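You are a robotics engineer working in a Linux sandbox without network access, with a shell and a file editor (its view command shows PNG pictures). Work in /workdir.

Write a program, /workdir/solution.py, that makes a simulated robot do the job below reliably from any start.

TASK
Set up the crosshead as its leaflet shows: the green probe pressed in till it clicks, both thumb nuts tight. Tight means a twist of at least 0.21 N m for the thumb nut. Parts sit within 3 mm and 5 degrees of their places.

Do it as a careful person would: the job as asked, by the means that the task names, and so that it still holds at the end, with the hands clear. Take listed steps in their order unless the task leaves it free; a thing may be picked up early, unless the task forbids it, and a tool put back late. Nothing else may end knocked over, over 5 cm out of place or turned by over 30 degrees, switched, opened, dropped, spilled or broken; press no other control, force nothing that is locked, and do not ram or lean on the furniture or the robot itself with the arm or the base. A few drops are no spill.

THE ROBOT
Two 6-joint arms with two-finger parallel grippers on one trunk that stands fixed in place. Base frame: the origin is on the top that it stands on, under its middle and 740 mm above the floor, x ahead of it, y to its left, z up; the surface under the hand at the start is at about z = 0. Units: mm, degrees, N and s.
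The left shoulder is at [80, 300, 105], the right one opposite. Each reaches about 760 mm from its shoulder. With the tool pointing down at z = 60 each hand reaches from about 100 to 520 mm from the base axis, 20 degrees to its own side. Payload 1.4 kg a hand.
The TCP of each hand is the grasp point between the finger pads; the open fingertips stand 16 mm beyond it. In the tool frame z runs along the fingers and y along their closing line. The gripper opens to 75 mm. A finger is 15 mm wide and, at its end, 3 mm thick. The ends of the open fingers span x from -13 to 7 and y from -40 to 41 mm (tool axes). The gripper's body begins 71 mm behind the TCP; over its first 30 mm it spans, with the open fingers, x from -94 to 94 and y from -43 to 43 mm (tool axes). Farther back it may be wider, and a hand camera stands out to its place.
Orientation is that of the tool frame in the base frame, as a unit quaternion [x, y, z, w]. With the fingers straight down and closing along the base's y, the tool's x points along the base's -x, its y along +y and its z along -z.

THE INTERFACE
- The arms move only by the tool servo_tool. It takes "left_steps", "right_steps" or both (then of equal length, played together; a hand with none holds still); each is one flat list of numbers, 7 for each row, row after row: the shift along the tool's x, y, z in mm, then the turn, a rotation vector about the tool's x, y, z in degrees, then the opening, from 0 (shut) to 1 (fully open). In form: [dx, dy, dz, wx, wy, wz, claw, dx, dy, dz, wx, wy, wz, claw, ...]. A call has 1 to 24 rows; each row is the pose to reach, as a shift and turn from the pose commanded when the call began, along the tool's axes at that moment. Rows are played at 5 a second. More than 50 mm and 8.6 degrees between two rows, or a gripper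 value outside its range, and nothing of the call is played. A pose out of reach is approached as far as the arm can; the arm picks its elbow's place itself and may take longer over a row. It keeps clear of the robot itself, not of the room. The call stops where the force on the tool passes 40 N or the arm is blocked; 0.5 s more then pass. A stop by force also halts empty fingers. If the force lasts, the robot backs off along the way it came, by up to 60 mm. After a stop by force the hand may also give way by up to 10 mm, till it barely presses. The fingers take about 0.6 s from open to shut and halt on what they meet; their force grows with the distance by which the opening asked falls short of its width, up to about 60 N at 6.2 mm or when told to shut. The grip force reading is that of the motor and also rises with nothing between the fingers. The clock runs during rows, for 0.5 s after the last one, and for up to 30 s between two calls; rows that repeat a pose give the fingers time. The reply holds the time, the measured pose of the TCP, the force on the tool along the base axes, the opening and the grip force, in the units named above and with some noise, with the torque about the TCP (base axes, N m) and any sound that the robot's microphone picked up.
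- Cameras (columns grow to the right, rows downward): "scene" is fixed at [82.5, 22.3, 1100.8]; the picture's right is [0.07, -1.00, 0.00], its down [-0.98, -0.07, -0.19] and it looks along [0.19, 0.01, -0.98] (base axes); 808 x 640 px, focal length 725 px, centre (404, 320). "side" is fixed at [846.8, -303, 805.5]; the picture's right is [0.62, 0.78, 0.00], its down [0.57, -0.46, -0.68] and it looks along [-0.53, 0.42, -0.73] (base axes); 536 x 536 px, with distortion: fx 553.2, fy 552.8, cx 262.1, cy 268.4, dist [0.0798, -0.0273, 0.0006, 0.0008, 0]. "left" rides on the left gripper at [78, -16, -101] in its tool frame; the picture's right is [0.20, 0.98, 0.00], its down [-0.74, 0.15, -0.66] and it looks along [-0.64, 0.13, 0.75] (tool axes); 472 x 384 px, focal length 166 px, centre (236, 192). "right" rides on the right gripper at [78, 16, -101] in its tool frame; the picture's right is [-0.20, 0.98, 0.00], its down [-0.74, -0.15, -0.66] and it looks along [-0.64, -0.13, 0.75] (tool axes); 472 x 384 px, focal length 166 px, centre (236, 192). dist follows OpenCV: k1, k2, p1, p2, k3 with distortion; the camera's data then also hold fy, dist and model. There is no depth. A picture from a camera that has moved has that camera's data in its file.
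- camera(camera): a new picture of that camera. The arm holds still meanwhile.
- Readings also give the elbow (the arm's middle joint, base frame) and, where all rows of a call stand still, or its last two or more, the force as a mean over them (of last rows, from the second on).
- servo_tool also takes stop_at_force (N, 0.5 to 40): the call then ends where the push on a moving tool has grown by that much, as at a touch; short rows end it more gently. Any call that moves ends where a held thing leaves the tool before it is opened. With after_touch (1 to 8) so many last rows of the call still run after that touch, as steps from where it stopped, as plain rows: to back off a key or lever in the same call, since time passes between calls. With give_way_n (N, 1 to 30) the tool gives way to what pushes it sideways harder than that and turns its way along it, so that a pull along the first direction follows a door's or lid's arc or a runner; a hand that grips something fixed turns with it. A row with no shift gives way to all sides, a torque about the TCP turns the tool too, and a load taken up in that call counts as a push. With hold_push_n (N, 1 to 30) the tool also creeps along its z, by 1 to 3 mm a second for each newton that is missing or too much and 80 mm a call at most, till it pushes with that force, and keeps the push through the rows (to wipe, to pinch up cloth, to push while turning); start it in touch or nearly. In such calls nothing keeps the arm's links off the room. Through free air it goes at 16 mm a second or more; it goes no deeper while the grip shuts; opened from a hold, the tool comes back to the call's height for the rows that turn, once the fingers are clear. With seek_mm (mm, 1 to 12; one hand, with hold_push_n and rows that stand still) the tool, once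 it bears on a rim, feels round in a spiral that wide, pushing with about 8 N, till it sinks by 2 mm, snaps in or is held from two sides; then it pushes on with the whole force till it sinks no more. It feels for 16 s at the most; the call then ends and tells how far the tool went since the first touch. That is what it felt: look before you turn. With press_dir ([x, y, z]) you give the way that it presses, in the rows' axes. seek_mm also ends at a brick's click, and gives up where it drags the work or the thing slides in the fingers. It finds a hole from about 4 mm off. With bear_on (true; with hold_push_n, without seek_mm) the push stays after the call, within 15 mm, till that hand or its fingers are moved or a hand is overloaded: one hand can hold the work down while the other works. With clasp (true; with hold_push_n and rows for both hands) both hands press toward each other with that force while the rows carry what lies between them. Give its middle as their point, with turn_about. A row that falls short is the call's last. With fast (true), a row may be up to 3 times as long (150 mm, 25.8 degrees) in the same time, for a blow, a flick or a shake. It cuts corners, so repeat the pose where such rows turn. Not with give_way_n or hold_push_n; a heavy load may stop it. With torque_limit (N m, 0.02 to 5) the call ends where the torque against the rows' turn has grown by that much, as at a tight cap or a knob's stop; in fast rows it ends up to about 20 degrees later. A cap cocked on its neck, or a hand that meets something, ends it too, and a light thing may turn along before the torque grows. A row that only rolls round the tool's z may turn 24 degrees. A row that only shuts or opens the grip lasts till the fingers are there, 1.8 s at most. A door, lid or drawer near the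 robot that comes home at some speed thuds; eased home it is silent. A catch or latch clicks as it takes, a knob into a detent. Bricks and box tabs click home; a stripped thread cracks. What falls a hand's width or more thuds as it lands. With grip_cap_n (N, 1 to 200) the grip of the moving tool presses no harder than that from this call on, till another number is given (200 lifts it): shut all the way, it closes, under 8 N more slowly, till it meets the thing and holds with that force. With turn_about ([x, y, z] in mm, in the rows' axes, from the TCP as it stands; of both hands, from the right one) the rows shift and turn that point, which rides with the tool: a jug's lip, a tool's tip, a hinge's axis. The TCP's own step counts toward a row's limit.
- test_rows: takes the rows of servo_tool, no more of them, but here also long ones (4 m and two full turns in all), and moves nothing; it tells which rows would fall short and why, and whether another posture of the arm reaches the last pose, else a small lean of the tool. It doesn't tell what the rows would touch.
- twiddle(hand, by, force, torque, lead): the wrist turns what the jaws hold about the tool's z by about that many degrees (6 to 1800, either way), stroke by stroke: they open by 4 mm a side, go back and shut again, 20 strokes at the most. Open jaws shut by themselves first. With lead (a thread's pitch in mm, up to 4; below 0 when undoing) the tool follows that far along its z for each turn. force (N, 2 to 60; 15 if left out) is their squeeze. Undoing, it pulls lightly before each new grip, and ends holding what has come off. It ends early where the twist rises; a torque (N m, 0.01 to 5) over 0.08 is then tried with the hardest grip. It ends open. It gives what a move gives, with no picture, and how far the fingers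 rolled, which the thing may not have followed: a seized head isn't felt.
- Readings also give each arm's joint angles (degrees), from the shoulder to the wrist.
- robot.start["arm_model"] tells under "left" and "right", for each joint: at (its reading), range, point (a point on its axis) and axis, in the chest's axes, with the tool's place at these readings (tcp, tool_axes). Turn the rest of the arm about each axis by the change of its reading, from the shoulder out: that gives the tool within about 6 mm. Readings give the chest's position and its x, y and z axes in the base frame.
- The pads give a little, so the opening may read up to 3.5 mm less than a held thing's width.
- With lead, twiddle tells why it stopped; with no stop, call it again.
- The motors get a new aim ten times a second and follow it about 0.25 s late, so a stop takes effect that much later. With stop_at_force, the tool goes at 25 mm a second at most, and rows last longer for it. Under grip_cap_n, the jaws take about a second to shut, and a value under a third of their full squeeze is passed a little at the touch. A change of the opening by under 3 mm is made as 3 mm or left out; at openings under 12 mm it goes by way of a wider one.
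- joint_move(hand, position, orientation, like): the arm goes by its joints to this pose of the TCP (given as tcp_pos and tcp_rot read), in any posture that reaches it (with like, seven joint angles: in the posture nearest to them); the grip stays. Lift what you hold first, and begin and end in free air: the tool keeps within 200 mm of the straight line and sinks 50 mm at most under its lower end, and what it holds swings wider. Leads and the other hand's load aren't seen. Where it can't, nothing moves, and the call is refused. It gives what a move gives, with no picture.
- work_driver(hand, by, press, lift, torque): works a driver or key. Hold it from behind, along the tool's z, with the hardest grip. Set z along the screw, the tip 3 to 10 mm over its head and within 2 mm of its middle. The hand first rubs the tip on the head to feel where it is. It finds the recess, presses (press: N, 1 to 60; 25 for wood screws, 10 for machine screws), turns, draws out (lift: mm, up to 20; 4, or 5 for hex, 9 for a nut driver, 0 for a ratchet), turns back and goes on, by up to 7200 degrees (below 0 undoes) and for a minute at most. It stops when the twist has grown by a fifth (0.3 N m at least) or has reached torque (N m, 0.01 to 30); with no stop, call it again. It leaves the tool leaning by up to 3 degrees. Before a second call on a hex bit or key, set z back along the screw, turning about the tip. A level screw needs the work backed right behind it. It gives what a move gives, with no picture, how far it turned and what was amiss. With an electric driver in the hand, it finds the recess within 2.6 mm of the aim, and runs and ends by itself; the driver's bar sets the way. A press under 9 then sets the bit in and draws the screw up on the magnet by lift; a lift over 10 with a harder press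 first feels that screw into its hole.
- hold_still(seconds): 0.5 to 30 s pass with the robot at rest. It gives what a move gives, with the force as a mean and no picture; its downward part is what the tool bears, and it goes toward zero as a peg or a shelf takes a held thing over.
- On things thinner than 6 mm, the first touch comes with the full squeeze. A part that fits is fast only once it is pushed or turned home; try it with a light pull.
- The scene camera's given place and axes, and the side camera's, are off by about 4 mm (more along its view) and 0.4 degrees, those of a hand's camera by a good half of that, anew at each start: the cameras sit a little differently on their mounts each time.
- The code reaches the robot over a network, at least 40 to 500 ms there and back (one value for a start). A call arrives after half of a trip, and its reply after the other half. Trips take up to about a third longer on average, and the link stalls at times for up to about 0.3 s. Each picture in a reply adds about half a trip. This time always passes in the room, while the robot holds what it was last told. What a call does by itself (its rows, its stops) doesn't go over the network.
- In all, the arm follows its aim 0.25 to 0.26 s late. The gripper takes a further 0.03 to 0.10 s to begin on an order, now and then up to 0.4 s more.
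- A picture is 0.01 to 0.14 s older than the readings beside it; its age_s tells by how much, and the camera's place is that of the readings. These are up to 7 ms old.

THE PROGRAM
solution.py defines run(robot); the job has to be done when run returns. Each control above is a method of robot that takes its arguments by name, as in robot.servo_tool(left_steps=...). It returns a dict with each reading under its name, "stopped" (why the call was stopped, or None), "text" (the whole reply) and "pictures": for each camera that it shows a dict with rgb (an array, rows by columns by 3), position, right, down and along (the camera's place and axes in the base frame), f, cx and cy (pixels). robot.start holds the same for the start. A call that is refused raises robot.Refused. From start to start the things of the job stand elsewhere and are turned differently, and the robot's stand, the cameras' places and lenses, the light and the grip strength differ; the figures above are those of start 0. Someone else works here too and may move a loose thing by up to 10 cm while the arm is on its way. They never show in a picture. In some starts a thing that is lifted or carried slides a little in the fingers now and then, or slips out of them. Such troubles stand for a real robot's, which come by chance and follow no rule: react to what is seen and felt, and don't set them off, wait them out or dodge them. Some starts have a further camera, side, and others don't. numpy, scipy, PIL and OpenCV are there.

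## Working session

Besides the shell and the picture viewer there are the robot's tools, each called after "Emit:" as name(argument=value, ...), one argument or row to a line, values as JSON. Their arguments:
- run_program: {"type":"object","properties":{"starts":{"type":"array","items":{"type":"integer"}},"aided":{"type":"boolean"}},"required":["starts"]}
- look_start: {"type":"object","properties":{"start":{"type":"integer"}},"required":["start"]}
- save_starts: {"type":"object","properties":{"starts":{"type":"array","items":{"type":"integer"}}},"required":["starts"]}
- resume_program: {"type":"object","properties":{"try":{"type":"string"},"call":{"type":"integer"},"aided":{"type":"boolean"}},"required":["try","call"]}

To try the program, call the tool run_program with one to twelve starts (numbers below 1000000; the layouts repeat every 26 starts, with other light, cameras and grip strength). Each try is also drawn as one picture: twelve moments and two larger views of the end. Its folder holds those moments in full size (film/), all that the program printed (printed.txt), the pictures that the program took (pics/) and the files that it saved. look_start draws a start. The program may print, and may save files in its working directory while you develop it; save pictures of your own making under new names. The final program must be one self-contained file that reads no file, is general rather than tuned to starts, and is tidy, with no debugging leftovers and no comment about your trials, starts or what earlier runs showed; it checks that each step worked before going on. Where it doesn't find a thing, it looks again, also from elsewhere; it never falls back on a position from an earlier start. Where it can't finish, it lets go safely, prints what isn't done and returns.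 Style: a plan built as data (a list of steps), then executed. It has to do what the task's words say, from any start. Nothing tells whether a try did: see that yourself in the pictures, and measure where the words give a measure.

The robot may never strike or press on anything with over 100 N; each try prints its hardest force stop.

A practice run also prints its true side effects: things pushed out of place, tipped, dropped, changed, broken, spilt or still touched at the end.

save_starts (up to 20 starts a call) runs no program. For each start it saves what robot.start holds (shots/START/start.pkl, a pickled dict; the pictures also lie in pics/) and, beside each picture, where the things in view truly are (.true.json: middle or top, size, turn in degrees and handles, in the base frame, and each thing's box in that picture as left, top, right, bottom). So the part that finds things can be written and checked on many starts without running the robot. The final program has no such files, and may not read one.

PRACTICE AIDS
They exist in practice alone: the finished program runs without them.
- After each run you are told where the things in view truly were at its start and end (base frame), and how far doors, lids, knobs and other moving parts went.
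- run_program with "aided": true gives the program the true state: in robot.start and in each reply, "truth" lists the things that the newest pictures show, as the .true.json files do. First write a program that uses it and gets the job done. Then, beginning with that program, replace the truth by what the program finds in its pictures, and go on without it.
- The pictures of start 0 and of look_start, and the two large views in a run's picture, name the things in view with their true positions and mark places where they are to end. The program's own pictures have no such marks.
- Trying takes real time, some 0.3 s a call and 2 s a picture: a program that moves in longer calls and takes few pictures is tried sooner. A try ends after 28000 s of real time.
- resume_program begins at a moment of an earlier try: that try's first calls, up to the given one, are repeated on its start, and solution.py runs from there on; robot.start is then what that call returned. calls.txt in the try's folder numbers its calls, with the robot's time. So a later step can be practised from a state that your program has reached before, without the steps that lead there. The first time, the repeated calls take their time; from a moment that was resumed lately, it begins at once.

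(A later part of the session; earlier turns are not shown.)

```bash
cd /workdir; cat src/g_planning.py src/h_work.py src/z_plan.py
```

```text
# ---------------------------------------------------------------- planning grasps and ways

GRIPS = {  # width between the pads; height of the fingertips over the part's foot, from above and from below
    "sleeve": (54, 32, 38), "guider": (30, 12, 19), "ring": (54, 3, 14), "carrier": (54, 8, 20), "die": (32, 10.5, 15),
    "heater": (16, 40, 53), "probe": (14, 35, 43), "plate": (42, 2, 8), "collar": (22, 2, 8), "nut": (30, 5.5, 13)}
OTHER_GRIPS = {"heater": [(0, 0, 6)], "plate": [(x, 0, 0) for x in (-38, -20, 20, 38)]}  # shifts of the fingertips
BANKS = (0, 10, -10, 20, -20)  # tilts of the closing line, for parts that level fingers cannot get at
CRUISE_FLOOR = 70.0
RAKE_LENGTH = 34.0


def grasp(kind, place, tilt, heading):
    """The tool's pose that holds an upright part standing at a place. Leaning fingers reach past its axis."""
    R, t = tool_turn(tilt, heading), np.radians(np.asarray(tilt, float))[..., None]
    past = 6.5 * np.sign(t) * (np.abs(np.cos(t)) - np.cos(2 * t)) * about(2, heading)[..., 0]
    height = np.where(np.cos(t) > 0, GRIPS[kind][1] + 6.5 * np.abs(np.sin(t)), GRIPS[kind][2] - 6.5 * np.abs(np.sin(t)))
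    return pose(R, place + past + height * UP - R @ (-1, 0, TIP))


def lying(T):
    return T[2, 2] < 0.7


def at_rest(T):
    """How a part stands once it is let go in a stance."""
    return level(T) if abs(T[2, 2]) > 0.7 else T


def grips(kind, fine, seating, flat_out):
    """Poses of the tool in the frame of a part that it holds, and how awkward each is.

    A part that is only to be moved may be held off its middle, and from any side if it lies flat.
    The more the hand leans, the worse its camera sees a thin part meet its hole.
    """
    loose = fine and not (seating and kind == "plate")
    tilts = np.arange(-130, 131, 5.0) if flat_out else np.arange(-45, 68, 2.5) if fine else np.arange(-10, 66, 5.0)
    places = np.array([(0, 0, 0), *(OTHER_GRIPS.get(kind, ()) if loose else ())], float)
    awkward = np.abs(tilts - 10) / 10 + np.maximum(-10 - tilts, 0) / 6
    awkward += 4 * (tilts > 62) * flat_out
    awkward += np.maximum(tilts - 45, 0) / 1.2 * (seating and kind in ("heater", "probe"))
    awkward = norm(places, axis=1)[:, None] / 6 + np.minimum(awkward, 9 if flat_out else 99)
    return np.concatenate([grasp(kind, place, tilts, 0) for place in places]), awkward.ravel()


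def is_round(thing):
    """Whether a thing, as it rests, looks alike from all sides."""
    return not thing.shape.boxes and abs(thing.T[2, 2]) > 0.7


def stances(thing, step, banks=(0,)):
    """The part's frame, turned in each way in which the fingers can close on it; a bank tips it as they do."""
    if not is_round(thing):
        return thing.T @ pose(about(2, np.array([0.0, 180.0])))
    R = (thing.T[:3, :3] @ about(2, np.arange(0, 360, step)) @ about(0, np.array(banks, float)[:, None])).reshape(-1, 3, 3)
    waist = (GRIPS[thing.kind][1] + 8) * UP
    return pose(R, carry(thing.T, waist) - R @ waist)


def holding(stance, grip):
    """The tool's pose on a part, with the fingertips kept off the table."""
    T = stance @ grip
    lowest = (T[..., 2, :] @ np.array([(-6, 0, TIP, 1), (6.5, 0, TIP, 1)]).T).min(-1)
    return pose(p=np.maximum(2 - lowest, 0)[..., None] * UP) @ T


def lift_height(thing):
    """How far the fingers rise from a grasp to stand clear over the part, and the part over its hole."""
    return max(thing.shape.height - GRIPS[thing.kind][1], min(thing.bottom, 36), 0.75 * thing.top * lying(thing.T)) + 14


def rate(arm, poses, opening, rise, things):
    """What it costs to work at tool poses and come to them from above; infinite where it cannot be done."""
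    q = arm.posture(np.array([raised(poses, h) for h in (0, min(12, rise), (12 + rise) / 2, rise)]))
    slack = arm.chain.slack(q).min(0)
    costs, able = np.full(slack.shape, np.inf), slack > 2
    if able.any():
        q = q[:, able]
        spheres = arm.spheres(q, opening)
        gaps, own = clearance(spheres, things), arm.chain.self_gap(q).min(0)
        gaps[0] = np.where(gaps[0] > 0, clearance(spheres[0][:, spheres[0, 0, :, 3] > 11], things), -1)
        cost = 25 / (slack[able] + 1) + np.maximum(11 - gaps.min(0), 0) + np.maximum(25 - own, 0) / 4
        cost += (np.abs(q[0, :, 5]) + np.abs(q[0, :, 4] - 90)) / 90
        costs[able] = np.where((gaps.min(0) > 0) & (gaps[0] > 3) & (own > -25), cost, np.inf)
    for failed in arm.failures:
        alike = (poses[..., :3, :3] * failed[:3, :3]).sum((-1, -2)) > 2.8
        costs += 6 * (alike & (norm(poses[..., :3, 3] - failed[:3, 3], axis=-1) < 70))
    return costs


class Site:
    """The ways in which an arm can hold a part in one place: a cost for each grip and each stance."""

    def __init__(self, arm, stands, holds, opening, rise, things):
        self.arm, self.stands, self.tools = arm, stands, holding(stands, holds[:, None])
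        self.costs = rate(arm, self.tools, min(opening, OPENING), rise, things)
        self.costs += 30 * np.abs(stands[:, 2, 1])
        self.gaps = arm.chain.self_gap(arm.posture(self.tools))

    def stance(self, grip):
        """The best stance for a grip; None if the robot refuses it, and then it is struck out and its like cost more."""
        best = self.costs[grip].argmin()
        if self.arm.reaches(self.tools[grip, best]):
            return self.stands[best]
        self.costs[grip, best] = np.inf
        if self.gaps[grip, best] < 25:
            self.costs += 4 * (self.gaps < self.gaps[grip, best] + 2)
        return None


def hooks(R, pull, depth):
    """For turns of the tool: where the shut fingers, so deep behind a part, meet its top edge, and their slope there."""
    z = np.arange(TIP, -45, -1.0)
    back, front, thickness = Jaws.profile(z)
    edges = np.stack([np.c_[x, side * thickness, z] for x in (back, front) for side in (1, -1)], 1).reshape(-1, 3)
    edges, each = edges @ np.swapaxes(R, 1, 2), range(len(R))
    lowest = edges[each, edges[:, :4, 2].argmin(1)]
    points = edges[each, np.where(edges[..., 2] < lowest[:, 2:] + depth, edges @ pull, -np.inf).argmax(1)]
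    return np.c_[points[:, :2], lowest[:, 2] + depth], np.degrees(np.arctan2(depth, (points - lowest) @ pull))


def rake_stroke(arm, thing, pull, depth, things):
    """The cost and the tool's poses of a stroke that draws a part along."""
    middle, top = thing.centre, min(thing.top, 14)
    track = middle + np.linspace(0, RAKE_LENGTH, 3)[:, None] * pull
    room = distance(track + 7 * UP, things)
    if room.min() < min(room[0], thing.shape.radius):
        return np.inf, None
    turns = lattice(np.arange(35, 66, 2.5), bearing(middle - arm.chain.base) + np.arange(-40, 41, 5), range(-90, 91, 10))
    R = tool_turn(turns[:, 0], turns[:, 1]) @ about(2, turns[:, 2])
    points, slope = hooks(R, pull, depth)
    behind = np.nonzero(distance(middle + 7 * UP - np.c_[:70] * pull, [thing]) < 1.5)[0].max()
    tools = pose(R, (track - behind * pull + top * UP)[:, None] - points)
    able = np.nonzero((slope > 8) & (arm.chain.slack(arm.posture(tools[2])) > 2))[0]
    if not len(able):
        return np.inf, None
    able = able[::len(able) // 700 + 1]
    costs = rate(arm, tools[:, able], 0, 10, things) + np.maximum(35 - slope[able], 0) / 2
    apart = 3 - np.einsum("aij,bij->ab", R[able], R[able])
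    before, after = costs[[0, 2], None] + np.where(apart < 0.1, 60 * apart, np.inf)
    totals = before.min(1) + costs[1] + after.min(1)
    best = totals.argmin()
    dbg("option", arm.side, pull, depth, totals[best], slope[able][best])
    return totals[best] + 60 / depth, tools[range(3), able[[before[best].argmin(), best, after[best].argmin()]]]


def cruise_postures(arm, ends):
    """Postures high over the table to pass through between two others."""
    found = []
    for q in ends:
        reach = norm((arm.chain.forward(q)[:3, 3] - arm.chain.base)[:2])
        for radius, height in itertools.product((reach, 0.5 * reach + 90, 170), (150, 220, 300)):
            R = tool_turn(np.array([0, 10, 20, 30, 45, 60]), 0)
            options = arm.chain.backward(pose(R, arm.chain.base * (1, 1, 0) + (radius, 0, height)))
            found += [(q[0], *o[1:5], q[5]) for o in options[arm.chain.slack(options) > 4][:1]]
    return found


def headroom(arm, q, things):
    """The nearest posture straight above another in which the hand has some room all round."""
    above = arm.posture(pose(p=np.arange(10, 71, 10.0)[:, None] * UP) @ arm.forward(q))
    postures = np.vstack([q, above[np.cumprod(arm.chain.slack(above) > 1.5) > 0]])
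    return postures[np.minimum(clearance(arm.body(postures), things), 13).argmax()]


def route(arm, goal, things):
    """Postures that lead the arm and what it holds to a goal, clear of the things and no farther out than needed."""
    nodes = np.array([arm.q, headroom(arm, goal, things), *cruise_postures(arm, (arm.q, goal))])
    poses = arm.forward(nodes)
    lengths = np.maximum(np.abs(nodes[:, None] - nodes).max(-1), norm(poses[:, None, :3, 3] - poses[:, :3, 3], axis=-1) / 4)
    at_ends = np.minimum(clearance(arm.body(nodes[:2]), things), arm.chain.self_gap(nodes[:2]))
    farthest = max(norm((poses[:2, :3, 3] - arm.chain.base)[:, :2], axis=1).max() + 30, 360)

    @functools.lru_cache(maxsize=None)
    def room(i, j, doubt):
        q = np.linspace(nodes[i], nodes[j], int(lengths[i, j] / 2.5) + 2)
        spheres, tool = arm.body(q), arm.forward(q)[:, None, :3, 3]
        away = norm(tool - poses[:2, :3, 3], axis=-1)
        aside = norm((tool - poses[:2, :3, 3])[..., :2], axis=-1).min(1)
        if ((spheres[..., 2] - spheres[..., 3]).min(1) < np.minimum(aside - 10, CRUISE_FLOOR)).any():
            return -1.0
        if norm((tool - arm.chain.base)[..., :2], axis=-1).max() > farthest:
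            return -1.0
        gaps = np.minimum(clearance(spheres + (0, 0, 0, doubt), things), arm.chain.self_gap(q))
        return np.where(gaps < (at_ends - doubt - 2 + away / 8).min(1), gaps, 40).min()

    ways = [(0, *via, 1) for count in range(3) for via in itertools.permutations(range(2, len(nodes)), count)]
    ways.sort(key=lambda way: sum(lengths[leg] + 3 for leg in zip(way, way[1:])))
    for doubt, margin in ((arm.doubt, 24), (0, 24), (0, 14), (0, 6)):
        for way in ways:
            if all(room(*leg, doubt) > margin for leg in zip(way, way[1:])):
                return [*nodes[list(way[1:])], goal]
    raise Trouble(f"no clear way for the {arm.side} arm")
# ---------------------------------------------------------------- seating parts and turning nuts

PECKS = [(0, 0), (0, 0), (1.3, 0), (-1.3, 0), (0, 1.1), (0, -1.1), (2.6, 0), (-2.6, 0), (0, 0),
         (1.3, 1.1), (-1.3, -1.1), (1.3, -1.1), (-1.3, 1.1), (4, 0), (-4, 0)]
CLICKS = {"snap", "click"}
PITCH = 1.25    # of the studs' thread
NUT_GRIP = 7.0  # how much lower than for carrying a nut is gripped for turning
TIGHT = 0.45    # N m, well over the least that is asked, as it is felt through the joints


@dataclass(frozen=True)
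class Seat:
    """Where a part belongs in the block's frame. The other heights count from there."""

    kind: str
    place: tuple
    entry: float       # where the part meets its hole or stud
    rise: float        # where it hangs clear over everything
    rest: float = 0.0  # where it comes to rest before it is pressed or screwed home

    def frame(self, block):
        return block @ flat(*self.place[:2], 90, self.place[2])


@dataclass
class Hold:
    """A way to move a part: the arm, the tool's pose in the part's frame, and the part's stance at either end."""

    cost: float
    arm: Arm
    thing: Thing
    grip: np.ndarray
    take: np.ndarray
    put: np.ndarray = None


class Insertion:
    """Brings a held part over its seat, finds the way in by light touches, and pushes it home."""

    def __init__(self, job, seat, hold):
        self.job, self.seat, self.arm, self.block = job, seat, hold.arm, job.block.T
        self.turn = pose(seat.frame(self.block)[:3, :3].T @ hold.put[:3, :3])
        self.drift = np.array([2.3 * hold.grip[0, 2], 0])  # a part that lands slides on, as the wrist gives

    @property
    def frame(self):
        return self.seat.frame(self.block) @ self.turn

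    @property
    def foot(self):
        return carry(inverse(self.frame), self.arm.foot)

    def aim(self, x, y, height):
        return self.frame @ flat(x, y, 0, height) @ inverse(self.arm.grip)

    def look(self, learn=False):
        if self.arm.guessing:
            raise Trouble(f"the hand met something over the {self.seat.kind}'s seat")
        view, self.block = self.job.see_block(self.arm, learn)
        return view

    def touch(self, spot, reach):
        """Comes down on a spot near the seat's axis, and follows the part down for as long as it sinks."""
        arm, seat, (x, y) = self.arm, self.seat, spot - self.drift
        if self.foot[2] < seat.entry + 2:
            arm.line(self.aim(*self.foot[:2], seat.entry + 5), 6, free=False)
        if norm(self.foot[:2] - (x, y)) > 1.5:
            arm.line(self.aim(x, y, seat.entry + 5))
        arm.settle(self.aim(x, y, seat.entry + 2.5), arm.grip[:3, 3])
        dbg("above", x, y, self.foot - seat.entry * UP)
        arm.line(self.aim(x, y, seat.entry - reach), 2, free=False)
        dbg("peck", self.foot - seat.entry * UP, arm.load(arm.foot))
        if self.foot[2] > seat.entry - 1:
            self.drift = np.clip(self.drift + 0.4 * (self.foot[:2] - spot - 0.4 * self.drift), -2.5, 2.5)
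        for _ in range(8):
            before = self.foot[2]
            if seat.rest + 1 < before < seat.entry - 3.5:
                stride = min(2 * (seat.entry - before), 20)
                arm.line(self.aim(*self.foot[:2], max(before - stride, seat.rest - 3)), 4, free=False)
            if before - self.foot[2] < 2:
                arm.bear(arm.foot, 5)
            dbg("sank", self.foot - seat.entry * UP, arm.load(arm.foot))
            if before - self.foot[2] < 0.7 or self.foot[2] < seat.rest - 8 or arm.guessing:
                break

    def run(self):
        """Ends with the part home, or so far in that it slides home once it is let go."""
        job, seat, arm = self.job, self.seat, self.arm
        job.travel(arm, self.aim(0, 0, seat.rise))
        job.check_grip(arm, self.look(learn=True))
        arm.line(self.aim(0, 0, seat.entry + 4), 4)
        self.look()
        # A shallow seat shows only by feel: against the height felt in the touch before, the first one beside it.
        shallow, rim = seat.entry - seat.rest < 4, -np.inf
        home = max(min(seat.rest + 3.5, (seat.rest + seat.entry) / 2), seat.entry - 7)
        for count, spot in enumerate(np.array([(0, 4.2)] * shallow + PECKS, float)):
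            self.touch(spot, 3.5 if count else 4.5)
            sank = self.foot[2] < rim - 1.1
            view = self.look()
            dbg("stopped at", self.foot, self.drift)
            if self.foot[2] < seat.rest - 6:
                raise Trouble(f"the {seat.kind} finds nothing to rest on")
            if sank if shallow else self.foot[2] < home:
                arm.bear(arm.foot, 1)
                return
            on_rim = abs(self.foot[2] - seat.entry) < 5
            job.check_grip(arm, view, self.frame[2, 3] + seat.entry + 0.7 if on_rim else None)
            rim = self.foot[2] if on_rim and abs(self.foot[2] - seat.entry) < 3 else -np.inf
            dbg("slid", self.foot - seat.entry * UP)
        raise Trouble(f"the {seat.kind} does not go in")


class Wrench:
    """A hand that stands over a nut and turns it in strokes about the upright, between two headings."""

    def __init__(self, arm, place, tilt, first, last):
        self.arm, self.place, self.tilt, self.first, self.last = arm, place, tilt, first, last
        self.middle, self.gripped = (first + last) / 2, False

    @property
    def heading(self):
        return self.middle + wrap(bearing(self.arm.pose[:, 1]) - 90 - self.middle)

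    @property
    def twist(self):
        return -self.arm.load(self.place)[5]

    def swing(self, heading, pace):
        headings = np.linspace(self.heading, heading, int(abs(heading - self.heading) / pace) + 2)[1:]
        return self.arm.follow(self.arm.posture(grasp("nut", self.place, self.tilt, headings)), free=False, fast=True)

    def swing_open(self, heading):
        self.arm.set_opening(46)
        self.arm.anchor()
        if self.swing(heading, 22):
            raise Trouble("the hand met something by the nut")

    def regrip(self, force):
        """Lets go, swings back, by whole flats of the nut if it can, and grips; returns whether it has the nut."""
        back = self.first + 2 - self.heading
        heading = self.heading + (back // 45 * 45 if self.gripped and back > 45 else back - 2)
        self.swing_open(heading)
        self.arm.settle(grasp("nut", self.place, self.tilt, heading), tolerance=1.5)
        self.gripped = True
        self.arm.set_opening(0, grip_cap_n=force)
        return 25 < self.arm.width < 32

    def turn(self, degrees, pace):
        """Turns clockwise as far as asked or as the stroke goes; returns how far."""
        before = self.heading
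        self.swing(max(before - degrees, self.last), pace)
        return before - self.heading

    def tighten(self, drag):
        """One stroke with the full grip; returns whether the twist beyond the joints' drag came to stay high."""
        if not self.regrip(200):
            raise Trouble("the fingers missed the nut")
        twists = [0.13] * 3
        while self.heading > self.last + 3 and min(twists[-3:]) < TIGHT and len(twists) < 150:
            if max(twists[-2:]) < 0.1:
                self.turn(12, 4)
            else:
                self.arm.bear(self.place, 0, drag + min(twists[-1] + 0.3, TIGHT + 0.2), rows=2)
            if self.arm.guessing:
                return twists[-1] > 0.75 * TIGHT
            twists.append(self.twist - drag)
            dbg("twist", self.heading, self.arm.width, twists[-1], self.arm.reply[self.arm.side + "_wrist_torque"][2])
        self.arm.bear(self.place)
        return min(twists[-3:]) >= TIGHT

    def leave(self):
        self.swing_open(self.middle)
        self.arm.withdraw(30)
# ---------------------------------------------------------------- the plan


@dataclass(frozen=True)
class Step:
    title: str
    action: object
    arguments: tuple = ()


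def fitting(*seats):
    return [Step(f"fit the {seat.kind}", Job.fit, (seat,)) for seat in seats]


PROBE = Seat("probe", (*PROBE_HOLE, 46), 24, 35, 15)
NUTS = [Seat("nut", (x, y, 140), 10, 22, 7) for x, y in STUDS]
PLAN = [
    Step("lift the hands", Job.unfold),
    Step("find the crosshead", Job.find_fixtures),
    Step("find the parts", Job.find_parts),
    *(Step(f"calibrate the {side} arm", Job.calibrate, (side,)) for side in ("right", "left")),
    *fitting(Seat("sleeve", (0, 0, 40), 30, 42),
             Seat("guider", (0, 0, 68.5), 11.5, 24),
             Seat("ring", (0, 0, 80), 8.5, 40),
             Seat("carrier", (0, 0, 90), 6, 32),
             Seat("die", (0, 0, 104), 8, 20),
             *(Seat("heater", (x, y, 32.5), 37.5, 49) for x, y in HEATER_HOLES),
             PROBE),
    Step("press the probe in", Job.press, (PROBE,)),
    *fitting(Seat("plate", (0, 0, 121), 29, 40),
             *(Seat("collar", (x, y, 131), 19, 30) for x, y in STUDS)),
    *(step for nut in NUTS for step in (*fitting(nut), Step("run the nut down", Job.run_down, (nut,)))),
    *(Step("tighten the nut", Job.tighten, (nut,)) for nut in (NUTS[1], NUTS[0], NUTS[1])),
    Step("clear the hands", Job.clear_way),
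]


def run(robot):
    job = Job(robot)
    for done, step in enumerate(PLAN):
        if trouble := job.perform(step):
            job.withdraw()
            print(f"Stopped: {trouble}. Not done: {', '.join(left.title for left in PLAN[done:])}.")
            return
    print("The crosshead is set up.")
```

```bash
cd /workdir; sed -n 1,340p src/i_job.py
```

```text
# ---------------------------------------------------------------- the job

PARKED = np.array([0.0, -15, 57, -30, 90, 0])  # upright over the base, out of the other arm's way
FOLDED = [np.array([swing, -35, 88, 81, 90, 0.0]) for swing in (-75, -140, 0)]  # close over the base, hiding little
PART_COUNTS = {"heater": 4, "collar": 2, "nut": 2}
EASY = 14.0         # the cost up to which a hold is taken without a closer search
SURE = 0.6          # the trust from which a part is not looked for any further


class Job:
    """What is known of the table, and the steps that can be done on it."""

    def __init__(self, robot):
        self.robot = robot
        self.arms = []
        self.arms += [Arm(robot, side, self.arms) for side in ("left", "right")]
        self.things = [Thing("post", POST, np.eye(4), True)]
        self.things += [Thing("base", ARM_BASE, flat(*arm.chain.base[:2]), True) for arm in self.arms]
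        self.block, self.table, self.doubts, self.handled = None, None, [], set()
        self.seated, self.turned, self.drag = {}, {}, {}

    def known(self, *kinds):
        return [t for t in self.things if t.kind in kinds]

    def loose(self, kind):
        """The parts of a kind that are left to fit; one that sticks on the block goes before the others."""
        parts = [t for t in self.known(kind) if not t.fixed]
        return [t for t in parts if t.bottom > 30] or [t for t in parts if t.trust > SURE] or parts

    def sure_of(self, kind):
        return any(t.trust > SURE for t in self.loose(kind))

    def others(self, *things):
        return [t for t in self.things if t not in things]

    def solids(self, *things):
        """What may stand between a hand camera and these things."""
        return [(t.shape, t.T) for t in self.known(*SHAPES, "block", "rack") if t not in things]

    def doubted(self, thing):
        """How often a close look has failed to find such a thing in this place."""
        return sum(t.kind == thing.kind and lying(t.T) == lying(thing.T) and norm(t.place - thing.place) < 25
                   for t in self.doubts)

    # ------------------------------------------------------------ keeping the arms out of the way

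    def unfold(self):
        """Lifts both hands from where they start, swinging aside first if the leaflet is in the way."""
        view, maps = self.overview(self.robot.start["pictures"]["scene"])
        leaflets = [Thing("leaflet", LEAFLET, T) for score, T in spot(view, maps, LEAFLET_LOOK, 1) if score > 0.85]
        for arm in self.arms:
            starts = [np.r_[arm.q[0] + swing, arm.q[1:]] for swing in (0, 7, -7)]
            ways = [[q, np.r_[q[0], -20, q[2:]], np.r_[q[0], FOLDED[0][1:]], FOLDED[0]] for q in starts]
            gaps = [clearance(arm.spheres(np.linspace(*way[:2], 20), OPENING), leaflets).min() for way in ways]
            dbg("unfold", gaps)
            arm.sweep(ways[np.minimum(gaps, 8).argmax()])

    def move(self, arm, goal, opening=None):
        """Brings an arm to a posture. It first rises to where its fingers have room, and only then sets them."""
        things, before = self.others(arm.held), arm.opening
        arm.opening = max(before, opening or 0)
        above = headroom(arm, arm.q, things)
        arm.opening = before
        if norm(above - arm.q) > 0:
            arm.sweep([above])
        arm.opening = min(opening or before, OPENING)
        arm.sweep(route(arm, arm.reachable(goal), things))

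    def travel(self, arm, T, opening=None):
        self.move(arm, arm.posture(T), opening)

    def clear_way(self, worker=None, posture=PARKED):
        """Parks the arms that do not work, the one that reaches out farther first."""
        for arm in sorted(self.arms, key=lambda arm: -norm((arm.pose[:3, 3] - arm.chain.base)[:2]) + arm.pose[2, 3]):
            if arm is not worker and np.abs(arm.q - posture).max() > 4:
                self.move(arm, posture)

    # ------------------------------------------------------------ looking over the table

    def picture(self, camera):
        return self.robot.camera(camera=camera)["pictures"][camera]

    def colours(self, view):
        covered = []
        for arm in self.arms:
            shoulder, elbow, _, _ = arm.chain.links(arm.q)
            covered += [*arm.spheres(arm.q, arm.opening), *((*p, 50) for p in np.linspace(shoulder, elbow, 6))]
        return colour_maps(view, covered)

    def overview(self, picture, align=False):
        """The view of a fixed camera and its colour maps; `align` corrects the camera's place by the block."""
        view = View(picture, camera_pose(picture))
        if align:
            T = self.block.T
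            fit = search_shape(view, BLOCK, T, np.array([20, 20, 5, 0, 0, 1]), shifts(T, 30, 2), reaches=(4, 3, 2, 1.5))
            view.T = (T @ inverse(fit.T) if fit.agreement > 0.5 else np.eye(4)) @ view.T
        return view, self.colours(view)

    def overviews(self):
        """Views of the table from the fixed cameras with the arms here and there, and how far each is trusted."""
        for posture in FOLDED:
            self.clear_way(posture=posture)
            view, maps = self.overview(self.picture("scene"))
            if posture is FOLDED[0]:
                self.table = view, maps["table"].copy()
            yield view, maps, 1.0
            if "side" in self.robot.start["pictures"] and self.block and posture is FOLDED[1]:
                yield *self.overview(self.picture("side"), align=True), 0.8

    def close_views(self):
        """Views of the table from the hands' cameras."""
        for arm in self.arms:
            self.clear_way(arm)
            for reach, headings in ((400, range(-80, 81, 32)), (200, range(80, -81, -40))):
                for heading in np.array(headings, float):
                    place = arm.chain.base * (1, 1, 0) + about(2, heading) @ (reach, 0, 160)
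                    q = arm.posture(pose(tool_turn(reach / 20, heading), place))
                    if arm.chain.slack(q) < 2 or norm((place - self.block.place)[:2]) > 420:
                        continue
                    if min(clearance(arm.spheres(q, OPENING), self.things), arm.chain.self_gap(q)) > 25:
                        self.move(arm, q)
                        view = arm.look()
                        yield view, self.colours(view), 0.8

    def find_fixtures(self):
        """Finds the block, the probe's rack and the leaflet."""
        for view, maps, _ in self.overviews():
            for _, T in spot(view, maps, BLOCK_LOOK, 1) if self.block is None else ():
                fits = [fit_shape(view, BLOCK, T @ flat(0, 0, yaw), np.array([5, 5, 0, 0, 0, 4]), reaches=(4, 3, 2, 1.5))
                        for yaw in (0, 90, 180, 270)]
                darkness = [sample(maps["hole"], view.project(carry(f.T, (*PROBE_HOLE, TOP)))[None])[0] for f in fits]
                dbg("block", [f.agreement for f in fits], darkness)
                fit = fits[int(np.argmax([f.agreement + 0.2 * dark for f, dark in zip(fits, darkness)]))]
                if fit.agreement > 0.5:
                    self.block = Thing("block", BLOCK, fit.T, True)
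                    self.things.append(self.block)
            for look, shape in ((RACK_LOOK, RACK), (LEAFLET_LOOK, LEAFLET)):
                for score, T in spot(view, maps, look, 1) if not self.known(look.kind) else ():
                    dbg(look.kind, score, T[:2, 3], bearing(T[:, 0]))
                    self.things += [Thing(look.kind, shape, T, True)] * int(score > 0.55)
            if len(self.known("block", "rack", "leaflet")) == 3:
                break
        if self.block is None:
            raise Trouble("the crosshead's block is not in sight")

    def candidates(self, view, maps, kinds):
        """What may be loose parts in a view. A part that a hand has been at may have fallen over."""
        looks = [look for look in LOOKS + [look for look in FALLEN_LOOKS if look.kind in self.handled] if look.kind in kinds]
        furniture = [t for t in self.things if t.fixed and t.kind != "rack"]
        for thing in furniture:
            blank(view, maps, thing)
        return [part for part in spot_parts(view, maps, looks, self.solids())
                if min(norm((part.place - arm.chain.base)[:2]) for arm in self.arms) < 850
                and distance(part.place + 5 * UP, furniture) > 0]

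    def gather(self, views, seen, found, kept):
        """Takes in view after view; after each it notes the likeliest parts so far and yields the least trust in them."""
        missing = {kind: PART_COUNTS.get(kind, 1) - sum(t.kind == kind for t in kept) for kind in SHAPES}
        for view, maps, trust in views:
            self.things, chosen = kept, []
            seen.append((view, maps))
            for part in self.candidates(view, maps, [kind for kind in SHAPES if missing[kind]]):
                part.trust = part.trust * trust - 0.42 * self.doubted(part)
                found.append(part)
            for part in sorted(found, key=lambda t: -t.trust):
                wanted = part.trust > 0.25 and sum(t.kind == part.kind for t in chosen) < missing[part.kind]
                if wanted and not any(overlap(t, part) for t in chosen):
                    chosen += [part] * all(not shows_bare(*other, part, self.solids()) for other in seen)
            self.things = kept + chosen
            dbg("found", len(chosen), "of", sum(missing.values()), *[(t.kind, round(float(t.trust), 2), t.place[:2].round().tolist()) for t in chosen])
            yield min([t.trust for t in chosen], default=1) * (len(chosen) == sum(missing.values()))

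    def find_parts(self, needed=None):
        """Looks for the loose parts anew, from one place after another while some are missing or doubtful.

        The hands go searching only for the kind that is needed now.
        """
        notes = [], [], [t for t in self.things if t.fixed or t.bottom > 30]
        any(trust > SURE for trust in self.gather(self.overviews(), *notes))
        if needed and not self.sure_of(needed):
            any(self.sure_of(needed) for _ in self.gather(self.close_views(), *notes))

    # ------------------------------------------------------------ looking closely

    def locate(self, arm, view, thing, span):
        """Fits a thing's edges to a hand camera's view, searching `span` mm round its known place."""
        hiders = self.solids(thing, arm.held)
        hiders += [(arm.held.shape, arm.pose @ arm.grip)] if arm.held else []
        step = max(norm(view.T[:3, 3] - carry(thing.T, thing.shape.middle)) / view.focal[0], span / 24)
        yaws = (-4, 0, 4) if span > 10 and not is_round(thing) else (0,)
        if thing is self.block:
            spread, plane = np.array([span] * 3 + [span / 6] * 2 + [4]), view.T
        else:
            spread, plane = np.array([span, span, min(span, 8), 1, 1, 4]), view.T if span < 20 else np.eye(4)
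        fit = search_shape(view, thing.shape, thing.T, spread, shifts(thing.T, span, step, yaws, plane), others=hiders,
                           pivot=level(thing.T), reaches=(4, 3, 2, 1.5, 1.5) if span > 30 else (3, 2, 1.5, 1.5))
        dbg_fit("locate " + thing.kind, view, thing.shape, fit, hiders)
        return fit

    def viewpoints(self, arm, point, distances):
        """Safe postures from which the hand camera sees a point."""
        R = tool_turn(np.array([5.0, 20, 35, 50])[:, None], np.arange(0, 360, 20.0)).reshape(-1, 1, 3, 3)
        aims = lattice((15, 70), (-35, 35), distances)
        q = arm.posture(pose(R, point - (R @ aims[..., None])[..., 0])).reshape(-1, 6)
        q = q[(arm.chain.slack(q) > 6) & (arm.chain.self_gap(q) > 25)]
        return q[clearance(arm.spheres(q, OPENING) + (0, 0, 0, arm.doubt), self.things) > 32]

    def calibrate(self, side):
        """Learns how an arm truly moves from views of the block."""
        arm, top = next(arm for arm in self.arms if arm.side == side), carry(self.block.T, TOP * UP)
        self.clear_way(arm)
        visited, mounted = [arm.posture(T) for T in arm.failures], False
        for _ in range(9):
            options = self.viewpoints(arm, top, (130, 180))
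            if len(options) < 12:
                options = self.viewpoints(arm, top, (130, 180, 230, 280, 330))
            if not len(options) or len(arm.sightings) >= 6:
                break
            apart = norm((options[:, None] - (visited or [np.median(options, 0)])) * (2, 1.5, 1, 1, 1, 0.5), axis=-1).min(1)
            visited.append(options[apart.argmax() if visited else apart.argmin()])
            self.move(arm, visited[-1])
            view = arm.look()
            mounted = mounted or arm.find_mount(view)
            for span in (15, 40) if arm.sightings else (40, 70, 110):
                fit = self.locate(arm, view, self.block, span)
                if fit.agreement > 0.55:
                    arm.calibrate(view, self.block, fit)
                    dbg("calibrated", arm.side, mounted, arm.offsets, 100 * (arm.gains - 1), untwist(arm.stand), arm.mount[:3, 3])
                    break
        if len(arm.sightings) < 3:
            raise Trouble(f"the {side} hand's camera does not find the block")

    def see_block(self, arm, learn=True):
        """A view from the hand, and where the block stands for this arm in this posture."""
        view = arm.look()
        fit = self.locate(arm, view, self.block, 6)
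        if fit.agreement > 0.5 and learn:
            arm.calibrate(view, self.block, fit)
            fit = self.locate(arm, view, self.block, 3)
        return view, fit.T if fit.agreement > 0.5 else self.block.T

    def sight(self, arm, thing, landmark, span):
        """Looks at a loose part and notes where it stands; returns whether its place is in view at all."""
        view = arm.look()
        fit = self.locate(arm, view, thing, span)
        if not fit.count:
            return False
        if fit.agreement < 0.6:
            fit = max(fit, self.locate(arm, view, thing, 1.4 * span + 6), key=lambda f: f.agreement)
        if fit.agreement < 0.52:
            if view.inside(view.project(carry(thing.T, thing.shape.hull))).mean() < 0.7:
                return False
            self.things.remove(thing)
            self.doubts.append(thing)
            raise Trouble(f"the {thing.kind} is not where it was seen")
        seen, agreement = inverse(view.T) @ fit.T, fit.agreement
        arm.calibrate(view, landmark, fit)
        spread = np.array([10, 10, 0.3, 0, 0, 0 if is_round(thing) else 6])
        fit = fit_shape(view, thing.shape, thing.T, spread, level(thing.T), view.T @ seen, self.solids(thing))
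        dbg("sighted", thing.kind, (view.T @ seen)[:3, 3], fit.T[:3, 3], fit.agreement)
        if fit.agreement < 0.45 * agreement:
            arm.sightings.pop()
            raise Trouble(f"the {thing.kind} does not show as it should")
        thing.T, thing.trust = raised(fit.T, thing.place[2] - fit.T[2, 3]), 1.0
        return True

    def in_sight(self, arm, q, thing):
        """Whether the hand's camera has a free view of a thing, for many postures."""
        foot = thing.centre + thing.bottom * UP
        cameras, top = arm.forward(q) @ arm.mount, foot + 10 * UP
        x, y, z = (inverse(cameras) @ np.r_[foot, 1]).T[:3]
        rays = top + np.linspace(0.05, 1, 30)[:, None] * (cameras[:, None, :3, 3] - top)
        free = clearance(np.concatenate([rays, 0 * rays[..., :1]], -1), self.known("leaflet", "block", "rack")) > 3
        return (y > -0.9 * z) & (np.abs(x) < z) & (free | (thing.bottom > 15)), y < -0.25 * z

    def close_in(self, arm, thing, aim, opening, rise):
        """Brings the hand over a part, looking from a little way off and from there; aim() is its pose at the part."""
        self.clear_way(arm)
        landmark, span = Thing(thing.kind, thing.shape, level(thing.T)), 45 if self.doubted(thing) else 26
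        offsets = [radius * side + up * UP for up in (95, 75, 55) for radius in (70, 40) for side in spokes(8)]
        postures = arm.posture(pose(p=np.array(offsets)) @ aim())
        postures = postures[(arm.chain.slack(postures) > 3) & (arm.chain.self_gap(postures) > 25)]
        free, off_fingers = self.in_sight(arm, postures, thing)
        sighted = False
        for q in postures[free & off_fingers & (clearance(arm.spheres(postures, OPENING), self.things) > 22)][:3]:
            self.move(arm, q, OPENING)
            if sighted := self.sight(arm, thing, landmark, span):
                break
        self.travel(arm, raised(aim(), rise), opening)
        if sighted and self.in_sight(arm, arm.q[None], thing)[0].all():
            self.sight(arm, thing, landmark, 7)
        elif not sighted and not self.sight(arm, thing, landmark, span):
            raise Trouble(f"the {thing.kind} is hidden from the hand's camera")

    def check_grip(self, arm, view, floor=None):
        """Sees how the part lies in the fingers; `floor` is the height that its foot rests on, if it does."""
        T, shape, ray = arm.pose @ arm.grip, arm.held.shape, unit(arm.foot - view.T[:3, 3])
        view.hiders, others = [(Jaws(GRIPS[arm.held.kind][0] + 3), arm.pose)], self.solids(arm.held)
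        pivot, spread = pose(T[:3, :3], carry(arm.pose, (TIP - 3) * UP)), np.array([2.5, 0.7, 1, 0.5, 0.7, 0.5])
        if floor is not None and ray[2] < -0.3:
            pivot = T = shifted(T, ray * np.clip((floor - arm.foot[2]) / ray[2], -6, 6))
            spread = np.array([3, 0.7, 0.1, 0.5, 1, 0.5])
        fit = search_shape(view, shape, T, spread, shifts(T, 3.2, 0.8), pivot=pivot, others=others)
        dbg_fit("grip " + arm.held.kind, view, shape, fit, others)
        if fit.agreement < 0.6 and floor is None:
            slides = np.array([pivot @ twist((x, 0, z, 0, turn, 0)) @ inverse(pivot) @ T
                               for x, z, turn in lattice(range(-8, 9), range(-9, 10), range(-24, 25, 4))])
            slid = search_shape(view, shape, T, np.array([4, 1, 4, 1, 10, 1]), slides, tries=5, pivot=pivot, others=others)
            dbg_fit("slid " + arm.held.kind, view, shape, slid, others)
            fit = slid if slid.agreement > max(fit.agreement + 0.22, 0.65) else fit
        arm.grip = inverse(arm.pose) @ (fit.T if fit.agreement > 0.45 else T)

    def inspect(self, arm, seat, expected):
        """How well the part shows over its seat, and how high."""
        view, block = self.see_block(arm, learn=False)
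        shape, frame, hiders = SHAPES[seat.kind], seat.frame(block), self.solids(self.seated[seat])
        fits = [fit_shape(view, shape, raised(frame, height), np.array([0.4, 0.4, 1.5, 0.3, 0.3, 0.5]), others=hiders)
                for height in np.arange(expected % 3, seat.entry + 3, 3.0)]
        heights = np.array([fit.T[2, 3] - frame[2, 3] for fit in fits])
        best = np.argmax([fit.agreement for fit in fits] - 0.12 * (np.abs(heights - expected) > 3))
        dbg_fit("inspect " + seat.kind, view, shape, fits[best], hiders)
        dbg("verified", seat.kind, fits[best].agreement, fits[best].count, heights[best] - expected, [f.agreement for f in fits])
        return fits[best].agreement, heights[best]

    def confirm(self, arm, seat, expected):
        """How high over its seat the part stands, seen from elsewhere if need be. A part that is gone is loose again."""
        (agreement, height), visited = self.inspect(arm, seat, expected), [arm.q]
        while agreement < 0.5 and len(visited) < 4:
            options = self.viewpoints(arm, seat.frame(self.block.T)[:3, 3] + 15 * UP, (110, 150))
            options = options[norm(options[:, None] - visited, axis=-1).min(1) > 40]
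            if not len(options):
                break
            steepness = -(arm.forward(options) @ arm.mount)[:, 2, 2]
            visited.append(options[np.argmin(norm(options - arm.q, axis=1) - 150 * steepness)])
            self.move(arm, visited[-1], OPENING)
            agreement, height = max((agreement, height), self.inspect(arm, seat, expected))
        if agreement < 0.38:
            self.things.remove(self.seated.pop(seat))
            raise Trouble(f"the {seat.kind} is not in its seat")
        return height if agreement >= 0.5 else expected
```

```bash
cd /workdir; sed -n 341,660p src/i_job.py
```

```text
    # ------------------------------------------------------------ choosing holds

    def best_hold(self, things, seat, fine):
        """The best way to take one of some like parts and, if a seat is given, to bring it there."""
        kind, step, options = things[0].kind, 5.0 if fine else 10.0, []
        flat_out = not seat and any(lying(t.T) for t in things)
        width, (holds, awkward) = GRIPS[kind][0], grips(kind, fine, bool(seat), flat_out)
        banks = BANKS if fine and not seat and kind != "probe" else (0,)
        for arm in self.arms:
            puts = [Site(arm, stances(Thing(kind, SHAPES[kind], raised(seat.frame(self.block.T), seat.rest)), step), holds,
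                         width + 8, seat.rise - seat.rest, self.others(*things * (len(things) == 1)))] if seat else []
            for thing in things:
                take = Site(arm, stances(thing, step, banks), holds, width + 16, lift_height(thing), self.others(thing))
                options.append((arm, thing, [take, *puts]))
        for _ in range(60):
            totals = np.array([awkward + sum(site.costs.min(1) for site in sites) for _, _, sites in options])
            best, grip = np.unravel_index(totals.argmin(), totals.shape)
            if np.isinf(totals[best, grip]):
                break
            arm, thing, sites = options[best]
            stands = [site.stance(grip) for site in sites]
            if all(stand is not None for stand in stands):
                return Hold(totals[best, grip], arm, thing, holds[grip], *stands)
        return None

    def choose(self, things, seat=None):
        hold = self.best_hold(things, seat, fine=False)
        return hold if hold and hold.cost < EASY else self.best_hold(things, seat, fine=True)

    def free_places(self, thing):
        """Bare places on the table; the roomy ones near the block come first."""
        places = lattice(range(130, 560, 30), range(-540, 541, 30), [0])
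        view, bare = self.table
        ring = places[:, None] + circles(0, 0, thing.shape.radius, thing.shape.radius + 20)
        places = places[sample(bare, view.project(ring)).min(1) > 0.6]
        room = distance(places + 5 * UP, self.others(thing)) - thing.shape.radius
        order = np.argsort(norm(places - self.block.place, axis=1) - 3 * np.minimum(room, 80))
        return places[order[room[order] > 25]]

    # ------------------------------------------------------------ taking and placing

    def take(self, hold):
        arm, thing = hold.arm, hold.thing
        width, rise = GRIPS[thing.kind][0], lift_height(thing)
        dbg("hold", thing.kind, arm.side, hold.cost, "tilt", round(np.degrees(np.arctan2(hold.grip[0, 2], -hold.grip[2, 2]))), carry(hold.grip, TIP * UP), *[round(bearing(s[:, 1]) - 90) for s in (hold.take, hold.put) if s is not None], "bank", hold.take[2, 1])
        stance = inverse(thing.T) @ hold.take
        self.handled.add(thing.kind)
        self.close_in(arm, thing, lambda: holding(thing.T @ stance, hold.grip), width + 16, rise)
        T = holding(thing.T @ stance, hold.grip)
        arm.settle(raised(T, rise - 6), tolerance=1.5)
        arm.line(raised(T, 4), 6)
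        arm.settle(T, tolerance=1)
        dbg("at grasp", untwist(inverse(T) @ arm.pose), arm.force)
        arm.set_opening(0, grip_cap_n=200)
        dbg("shut", arm.width, arm.reply[arm.side + "_finger_force"], untwist(inverse(T) @ arm.pose), arm.force)
        if not width - 4.5 < arm.width < width + 1.5:
            raise Trouble(f"the fingers missed the {thing.kind}")
        grip = inverse(arm.pose) @ thing.T @ stance
        arm.held, arm.grip = thing, shifted(grip, (0, -carry(grip, GRIPS[thing.kind][1] * UP)[1], 0))
        arm.line(raised(arm.pose, rise), 8)
        self.check_grip(arm, arm.look())

    def let_go(self, arm, kind, rise):
        arm.held = None
        arm.set_opening(GRIPS[kind][0] + 8)
        arm.withdraw(rise)

    def set_down(self, arm, seat=None):
        """Stands the held part on a free place, if a seat is given on one from where it goes there with ease."""
        thing, rise = arm.held, lift_height(arm.held)
        places = thing.place[None] if thing.kind == "probe" and not lying(thing.T) else self.free_places(thing)
        places = places[norm(places - arm.chain.base, axis=1) < 690][:60]
        banked = lattice(BANKS[:3], BANKS, [0])
        choices = [([STANDING], 0 * banked[:1]), ([STANDING], banked)]
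        if thing.kind == "heater" or lying(thing.T):
            sides = [resting(thing.kind, TUMBLES[thing.kind][0]) @ flat(0, 0, yaw) for yaw in (0, 180)]
            choices[thing.kind != "probe":] = (sides, 0 * banked[:1]), (sides, banked)
        for rests, leans in choices:
            rests = (pose(about(2, np.arange(0, 360, 20.0)))[:, None] @ rests).reshape(-1, 1, 4, 4)
            ways = rests @ pose(Rotation.from_rotvec(leans, degrees=True).as_matrix())
            stands = pose(p=places[:, None, None]) @ ways
            costs = rate(arm, stands @ inverse(arm.grip), GRIPS[thing.kind][0] + 8, rise, self.others(thing))
            costs += norm(leans, axis=1) / 2
            if np.isfinite(costs.min()):
                break
        options, rated = stands[costs < costs.min() + 4], []
        for T in (T for T in options[::len(options) // 30 + 1] if arm.reaches(T @ inverse(arm.grip))):
            thing.T = at_rest(T)
            onward = seat and self.best_hold([thing], seat, fine=False)
            rated.append((onward.cost if onward else 99 * bool(seat), len(rated), T))
            if rated[-1][0] < 9:
                break
        if not rated:
            raise Trouble(f"no place to set the {thing.kind} down")
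        T = min(rated)[2]
        dbg("set down", T[:3, 3], bearing(T[:, 0]), [r[0] for r in rated])
        self.travel(arm, raised(T, rise) @ inverse(arm.grip))
        self.check_grip(arm, arm.look())
        arm.settle(raised(T, rise - 8) @ inverse(arm.grip), arm.grip[:3, 3])
        arm.line(raised(T, 4) @ inverse(arm.grip), 6)
        arm.line(raised(T, -3) @ inverse(arm.grip), 2, free=False)
        arm.bear(carry(arm.pose, TIP * UP) * (1, 1, 0), 1.5)
        thing.T = at_rest(shifted(T, (arm.foot - T[:3, 3]) * (1, 1, 0)))
        self.let_go(arm, thing.kind, rise)

    def way_out(self, thing):
        """The direction from a part that no hand can take to the nearest place where one could."""
        T, found = thing.T, []
        for reach, way in itertools.product((25, 50, 80), spokes(12)):
            if not found or found[0][0] == reach:
                thing.T = shifted(T, reach * way)
                hold = distance(thing.place + 7 * UP, self.others(thing)) > 15 and self.best_hold([thing], None, fine=True)
                found += [(reach, hold.cost, bearing(way))] if hold else []
        thing.T = T
        return min(found)[2] if found else bearing(min((arm.chain.base - thing.place for arm in self.arms), key=norm))

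    def rake(self, thing):
        """Draws a part toward a better place, with the shut fingertips behind it."""
        heading, options = self.way_out(thing), []
        for depth in (5, 2.5, 1):
            for arm, slant in itertools.product(self.arms, (0, 25, -25, 50, -50)):
                cost, way = rake_stroke(arm, thing, about(2, heading + slant)[:, 0], depth, self.others(thing))
                options.append((cost / np.cos(np.radians(slant)) ** 2, way, arm))
            cost, way, arm = min(options, key=lambda o: o[0])
            if cost < 70:
                break
        if np.isinf(cost):
            self.doubts.append(thing)
            raise Trouble(f"the {thing.kind} is out of reach")
        dbg("rake", arm.side, cost, heading, bearing(way[2, :3, 3] - way[0, :3, 3]), way[0, :3, 2], way[0, :3, 1])
        way, rise = inverse(thing.T) @ way, max(thing.top, 14)
        self.close_in(arm, thing, lambda: thing.T @ way[0], 20, rise)
        arm.set_opening(0, grip_cap_n=10)
        arm.settle(raised(thing.T @ way[0], rise - 4), tolerance=1)
        for T in thing.T @ way:
            arm.line(raised(T, -6), 2, rest=1, free=False)
            dbg("dragged", arm.pose[:3, 3] - T[:3, 3])
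        arm.withdraw(rise + 10)
        self.find_parts(thing.kind)

    def reach_for(self, seat):
        """The hold by which a part goes to its seat. A part that has none is first brought to a better place."""
        for moves in range(9):
            things = self.loose(seat.kind)
            if not things:
                self.doubts = []
                raise Trouble(f"no {seat.kind} is in sight")
            direct = self.choose(things, seat)
            if direct and (direct.cost < 1.5 * EASY or seat.kind == "probe" or moves > 3):
                return direct
            relay = self.choose(things)
            if direct and (not relay or direct.cost < relay.cost + 12):
                return direct
            if relay:
                self.take(relay)
                self.set_down(relay.arm, seat)
            else:
                self.rake(things[0])
        raise Trouble(f"no way to bring the {seat.kind} to its seat")

    def stays_behind(self, arm):
        """Draws a part back from its seat; returns whether it has left the fingers there instead."""
        if arm.held:
            with contextlib.suppress(Trouble):
                arm.withdraw(20)
        return not arm.held

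    def fit(self, seat):
        """Takes a part, sets it in its seat and sees that it sits there."""
        hold = self.reach_for(seat)
        arm, thing = hold.arm, hold.thing
        self.take(hold)
        try:
            Insertion(self, seat, hold).run()
        except Trouble:
            if norm(arm.foot - seat.frame(self.block.T)[:3, 3]) > seat.rise + 15 or not self.stays_behind(arm):
                raise
        thing.T, self.seated[seat] = raised(seat.frame(self.block.T), seat.rest), thing
        self.let_go(arm, seat.kind, seat.rise - seat.rest + 5)
        if (height := self.confirm(arm, seat, seat.rest)) > seat.rest + 3.5:
            self.seated.pop(seat).T = raised(seat.frame(self.block.T), height)
            raise Trouble(f"the {seat.kind} stands too high")
        thing.fixed, self.turned[seat] = True, 0

    def pushing(self, seat):
        """The arm, and its tool's pose in the seat's frame, that push a part's top straight down with shut fingertips."""
        frame, options = seat.frame(self.block.T), []
        top = carry(frame, SHAPES[seat.kind].height * UP)
        for arm in self.arms:
            R = tool_turn(np.arange(-5, 36, 5.0)[:, None], bearing(top - arm.chain.base))
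            R = (R @ about(2, np.arange(-115, 116, 5.0))).reshape(-1, 3, 3)
            lowest_point = TIP * UP - (5, 2.5, 0) * np.tanh(R[:, 2] / 0.2)
            tools = pose(R, top - np.einsum("nij,nj->ni", R, lowest_point))
            costs = rate(arm, tools, 0, 30, self.others(self.seated[seat])) + 12 * norm(R[:, :2, 2], axis=1)
            costs += np.maximum(12 - arm.chain.slack(arm.posture(tools)), 0)
            costs += np.nan_to_num(np.maximum(10 - arm.chain.self_gap(arm.posture(raised(tools, -60))), 0) / 2, nan=20)
            options.append((costs.min(), arm, inverse(frame) @ tools[costs.argmin()]))
        cost, arm, tool = min(options, key=lambda o: o[0])
        if np.isinf(cost):
            raise Trouble(f"no hand gets at the {seat.kind}'s top")
        dbg("pushing", arm.side, cost, arm.posture(frame @ tool), (frame @ tool)[:3, 2])
        return arm, tool

    def press(self, seat):
        """Presses a part home, harder and harder till it clicks."""
        if not any(arm.sounds & CLICKS for arm in self.arms):
            arm, tool = self.pushing(seat)
            self.clear_way(arm)
            self.travel(arm, raised(seat.frame(self.block.T) @ tool, seat.rest + 20), 30)
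            frame = raised(seat.frame(self.see_block(arm)[1]), seat.rest)
            arm.set_opening(0, grip_cap_n=30)
            arm.settle(raised(frame @ tool, 4))
            arm.line(raised(frame @ tool, -3), 2, free=False)
            top = carry(frame, SHAPES[seat.kind].height * UP)
            for force in (*range(6, 32, 4), *range(33, 52, 3)):
                if arm.sounds & CLICKS or arm.bear(top, force):
                    break
                dbg("pressed", force, carry(arm.pose, TIP * UP) - top, arm.load(top), arm.force)
            if not arm.guessing:
                arm.bear(top, 1)
            arm.withdraw(35)
            arm.set_opening(30)
            if not arm.sounds & CLICKS and self.confirm(arm, seat, 0) > 2:
                raise Trouble(f"the {seat.kind} does not click")
        self.seated[seat].T = seat.frame(self.block.T)

    # ------------------------------------------------------------ turning the nuts

    def strokes(self, seat):
        """The arm, the tilt and the headings, clockwise, of the longest stroke that turns a nut."""
        place, tilts, found = seat.frame(self.block.T)[:3, 3] - NUT_GRIP * UP, np.arange(-10, 46, 5.0), []
        for arm in self.arms:
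            headings = bearing(place - arm.chain.base) + np.arange(110, -111, -5.0)
            costs = rate(arm, grasp("nut", place, tilts[:, None], headings), 46, 4, self.others(self.seated[seat]))
            for tilt, row in zip(tilts, costs):
                for able, run in itertools.groupby(zip(row < 12, headings), key=lambda pair: pair[0]):
                    run = [heading for _, heading in run]
                    found += [(min(5 * len(run), 165) - 2 * abs(tilt), arm, tilt, run)] * int(able and len(run) > 6)
        if not found:
            raise Trouble("no way to turn the nut")
        _, arm, tilt, run = max(found, key=lambda f: f[0])
        spare = max(len(run) - 33, 0) // 2
        return arm, tilt, run[spare], run[-1 - spare]

    def straddle(self, seat):
        """Sets open fingers round a nut."""
        arm, tilt, first, last = self.strokes(seat)
        dbg("strokes", arm.side, tilt, first, last)
        self.clear_way(arm)
        middle = (first + last) / 2
        above = raised(grasp("nut", seat.frame(self.block.T)[:3, 3], tilt + np.arange(0, 25, 5.0), middle), 23)
        self.travel(arm, above[np.argmax(arm.chain.slack(arm.posture(above)) > 3)], 46)
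        place = seat.frame(self.see_block(arm)[1])[:3, 3] - NUT_GRIP * UP
        arm.line(grasp("nut", place, tilt, middle), 6)
        return Wrench(arm, place, tilt, first, last)

    def run_down(self, seat):
        """Screws a nut down till it almost touches, so that the plate stays level."""
        wrench, needed = self.straddle(seat), (seat.rest - 0.5) / PITCH * 360
        while (left := needed - self.turned[seat]) > 10 and wrench.regrip(20):
            self.turned[seat] += max(wrench.turn(left, 14), 10)
            self.drag.setdefault(seat, []).append(wrench.twist)
            dbg("stroke", self.turned[seat], wrench.arm.width, wrench.twist, wrench.arm.reply[wrench.arm.side + "_wrist_torque"][2])
        self.seated[seat].T = seat.frame(self.block.T)
        wrench.leave()
        if (height := self.confirm(wrench.arm, seat, 0)) > 4:
            self.turned[seat] = (seat.rest - height) / PITCH * 360
            raise Trouble("the nut has not run down")

    def tighten(self, seat):
        """Turns a nut on till it holds the full twist without giving way."""
        wrench, drag = self.straddle(seat), np.clip(np.median(self.drag[seat]), 0.05, 0.2)
        for _ in range(20):
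            if wrench.tighten(drag):
                return wrench.leave()
        raise Trouble("the nut does not come tight")

    # ------------------------------------------------------------ running the plan

    def free_hands(self, seat=None):
        """Sets down what a hand still holds, and draws the open hands up from the work."""
        for arm in self.arms:
            if arm.pose[2, 3] > 270 and not arm.held:
                continue
            arm.failures.append(arm.pose)
            if arm.held and arm.width > GRIPS[arm.held.kind][0] - 6:
                arm.withdraw(45)
                self.set_down(arm, seat)
            else:
                arm.held = None
                arm.set_opening(arm.width + 14)
                arm.withdraw(40)

    def perform(self, step):
        """Does a step; after trouble it frees the hands, looks again and tries anew. Returns what stood in the way."""
        seat, trouble = next((a for a in step.arguments if isinstance(a, Seat)), None), None
        for _ in range(10):
            try:
                if trouble and self.block:
                    self.free_hands(seat)
                    if seat and seat not in self.seated:
                        self.find_parts(seat.kind)
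                if seat and seat not in self.seated and step.action is not Job.fit:
                    self.fit(seat)
                step.action(self, *step.arguments)
                return None
            except (Trouble, self.robot.Refused, ValueError) as error:
                dbg("TROUBLE", error, *[__import__("traceback").format_exc()] * isinstance(error, ValueError))
                trouble = str(error)
        return trouble

    def withdraw(self):
        """Leaves the table with empty hands, as far as that can be done safely."""
        for action in (self.free_hands, self.clear_way):
            with contextlib.suppress(Trouble, self.robot.Refused, ValueError):
                action()
```

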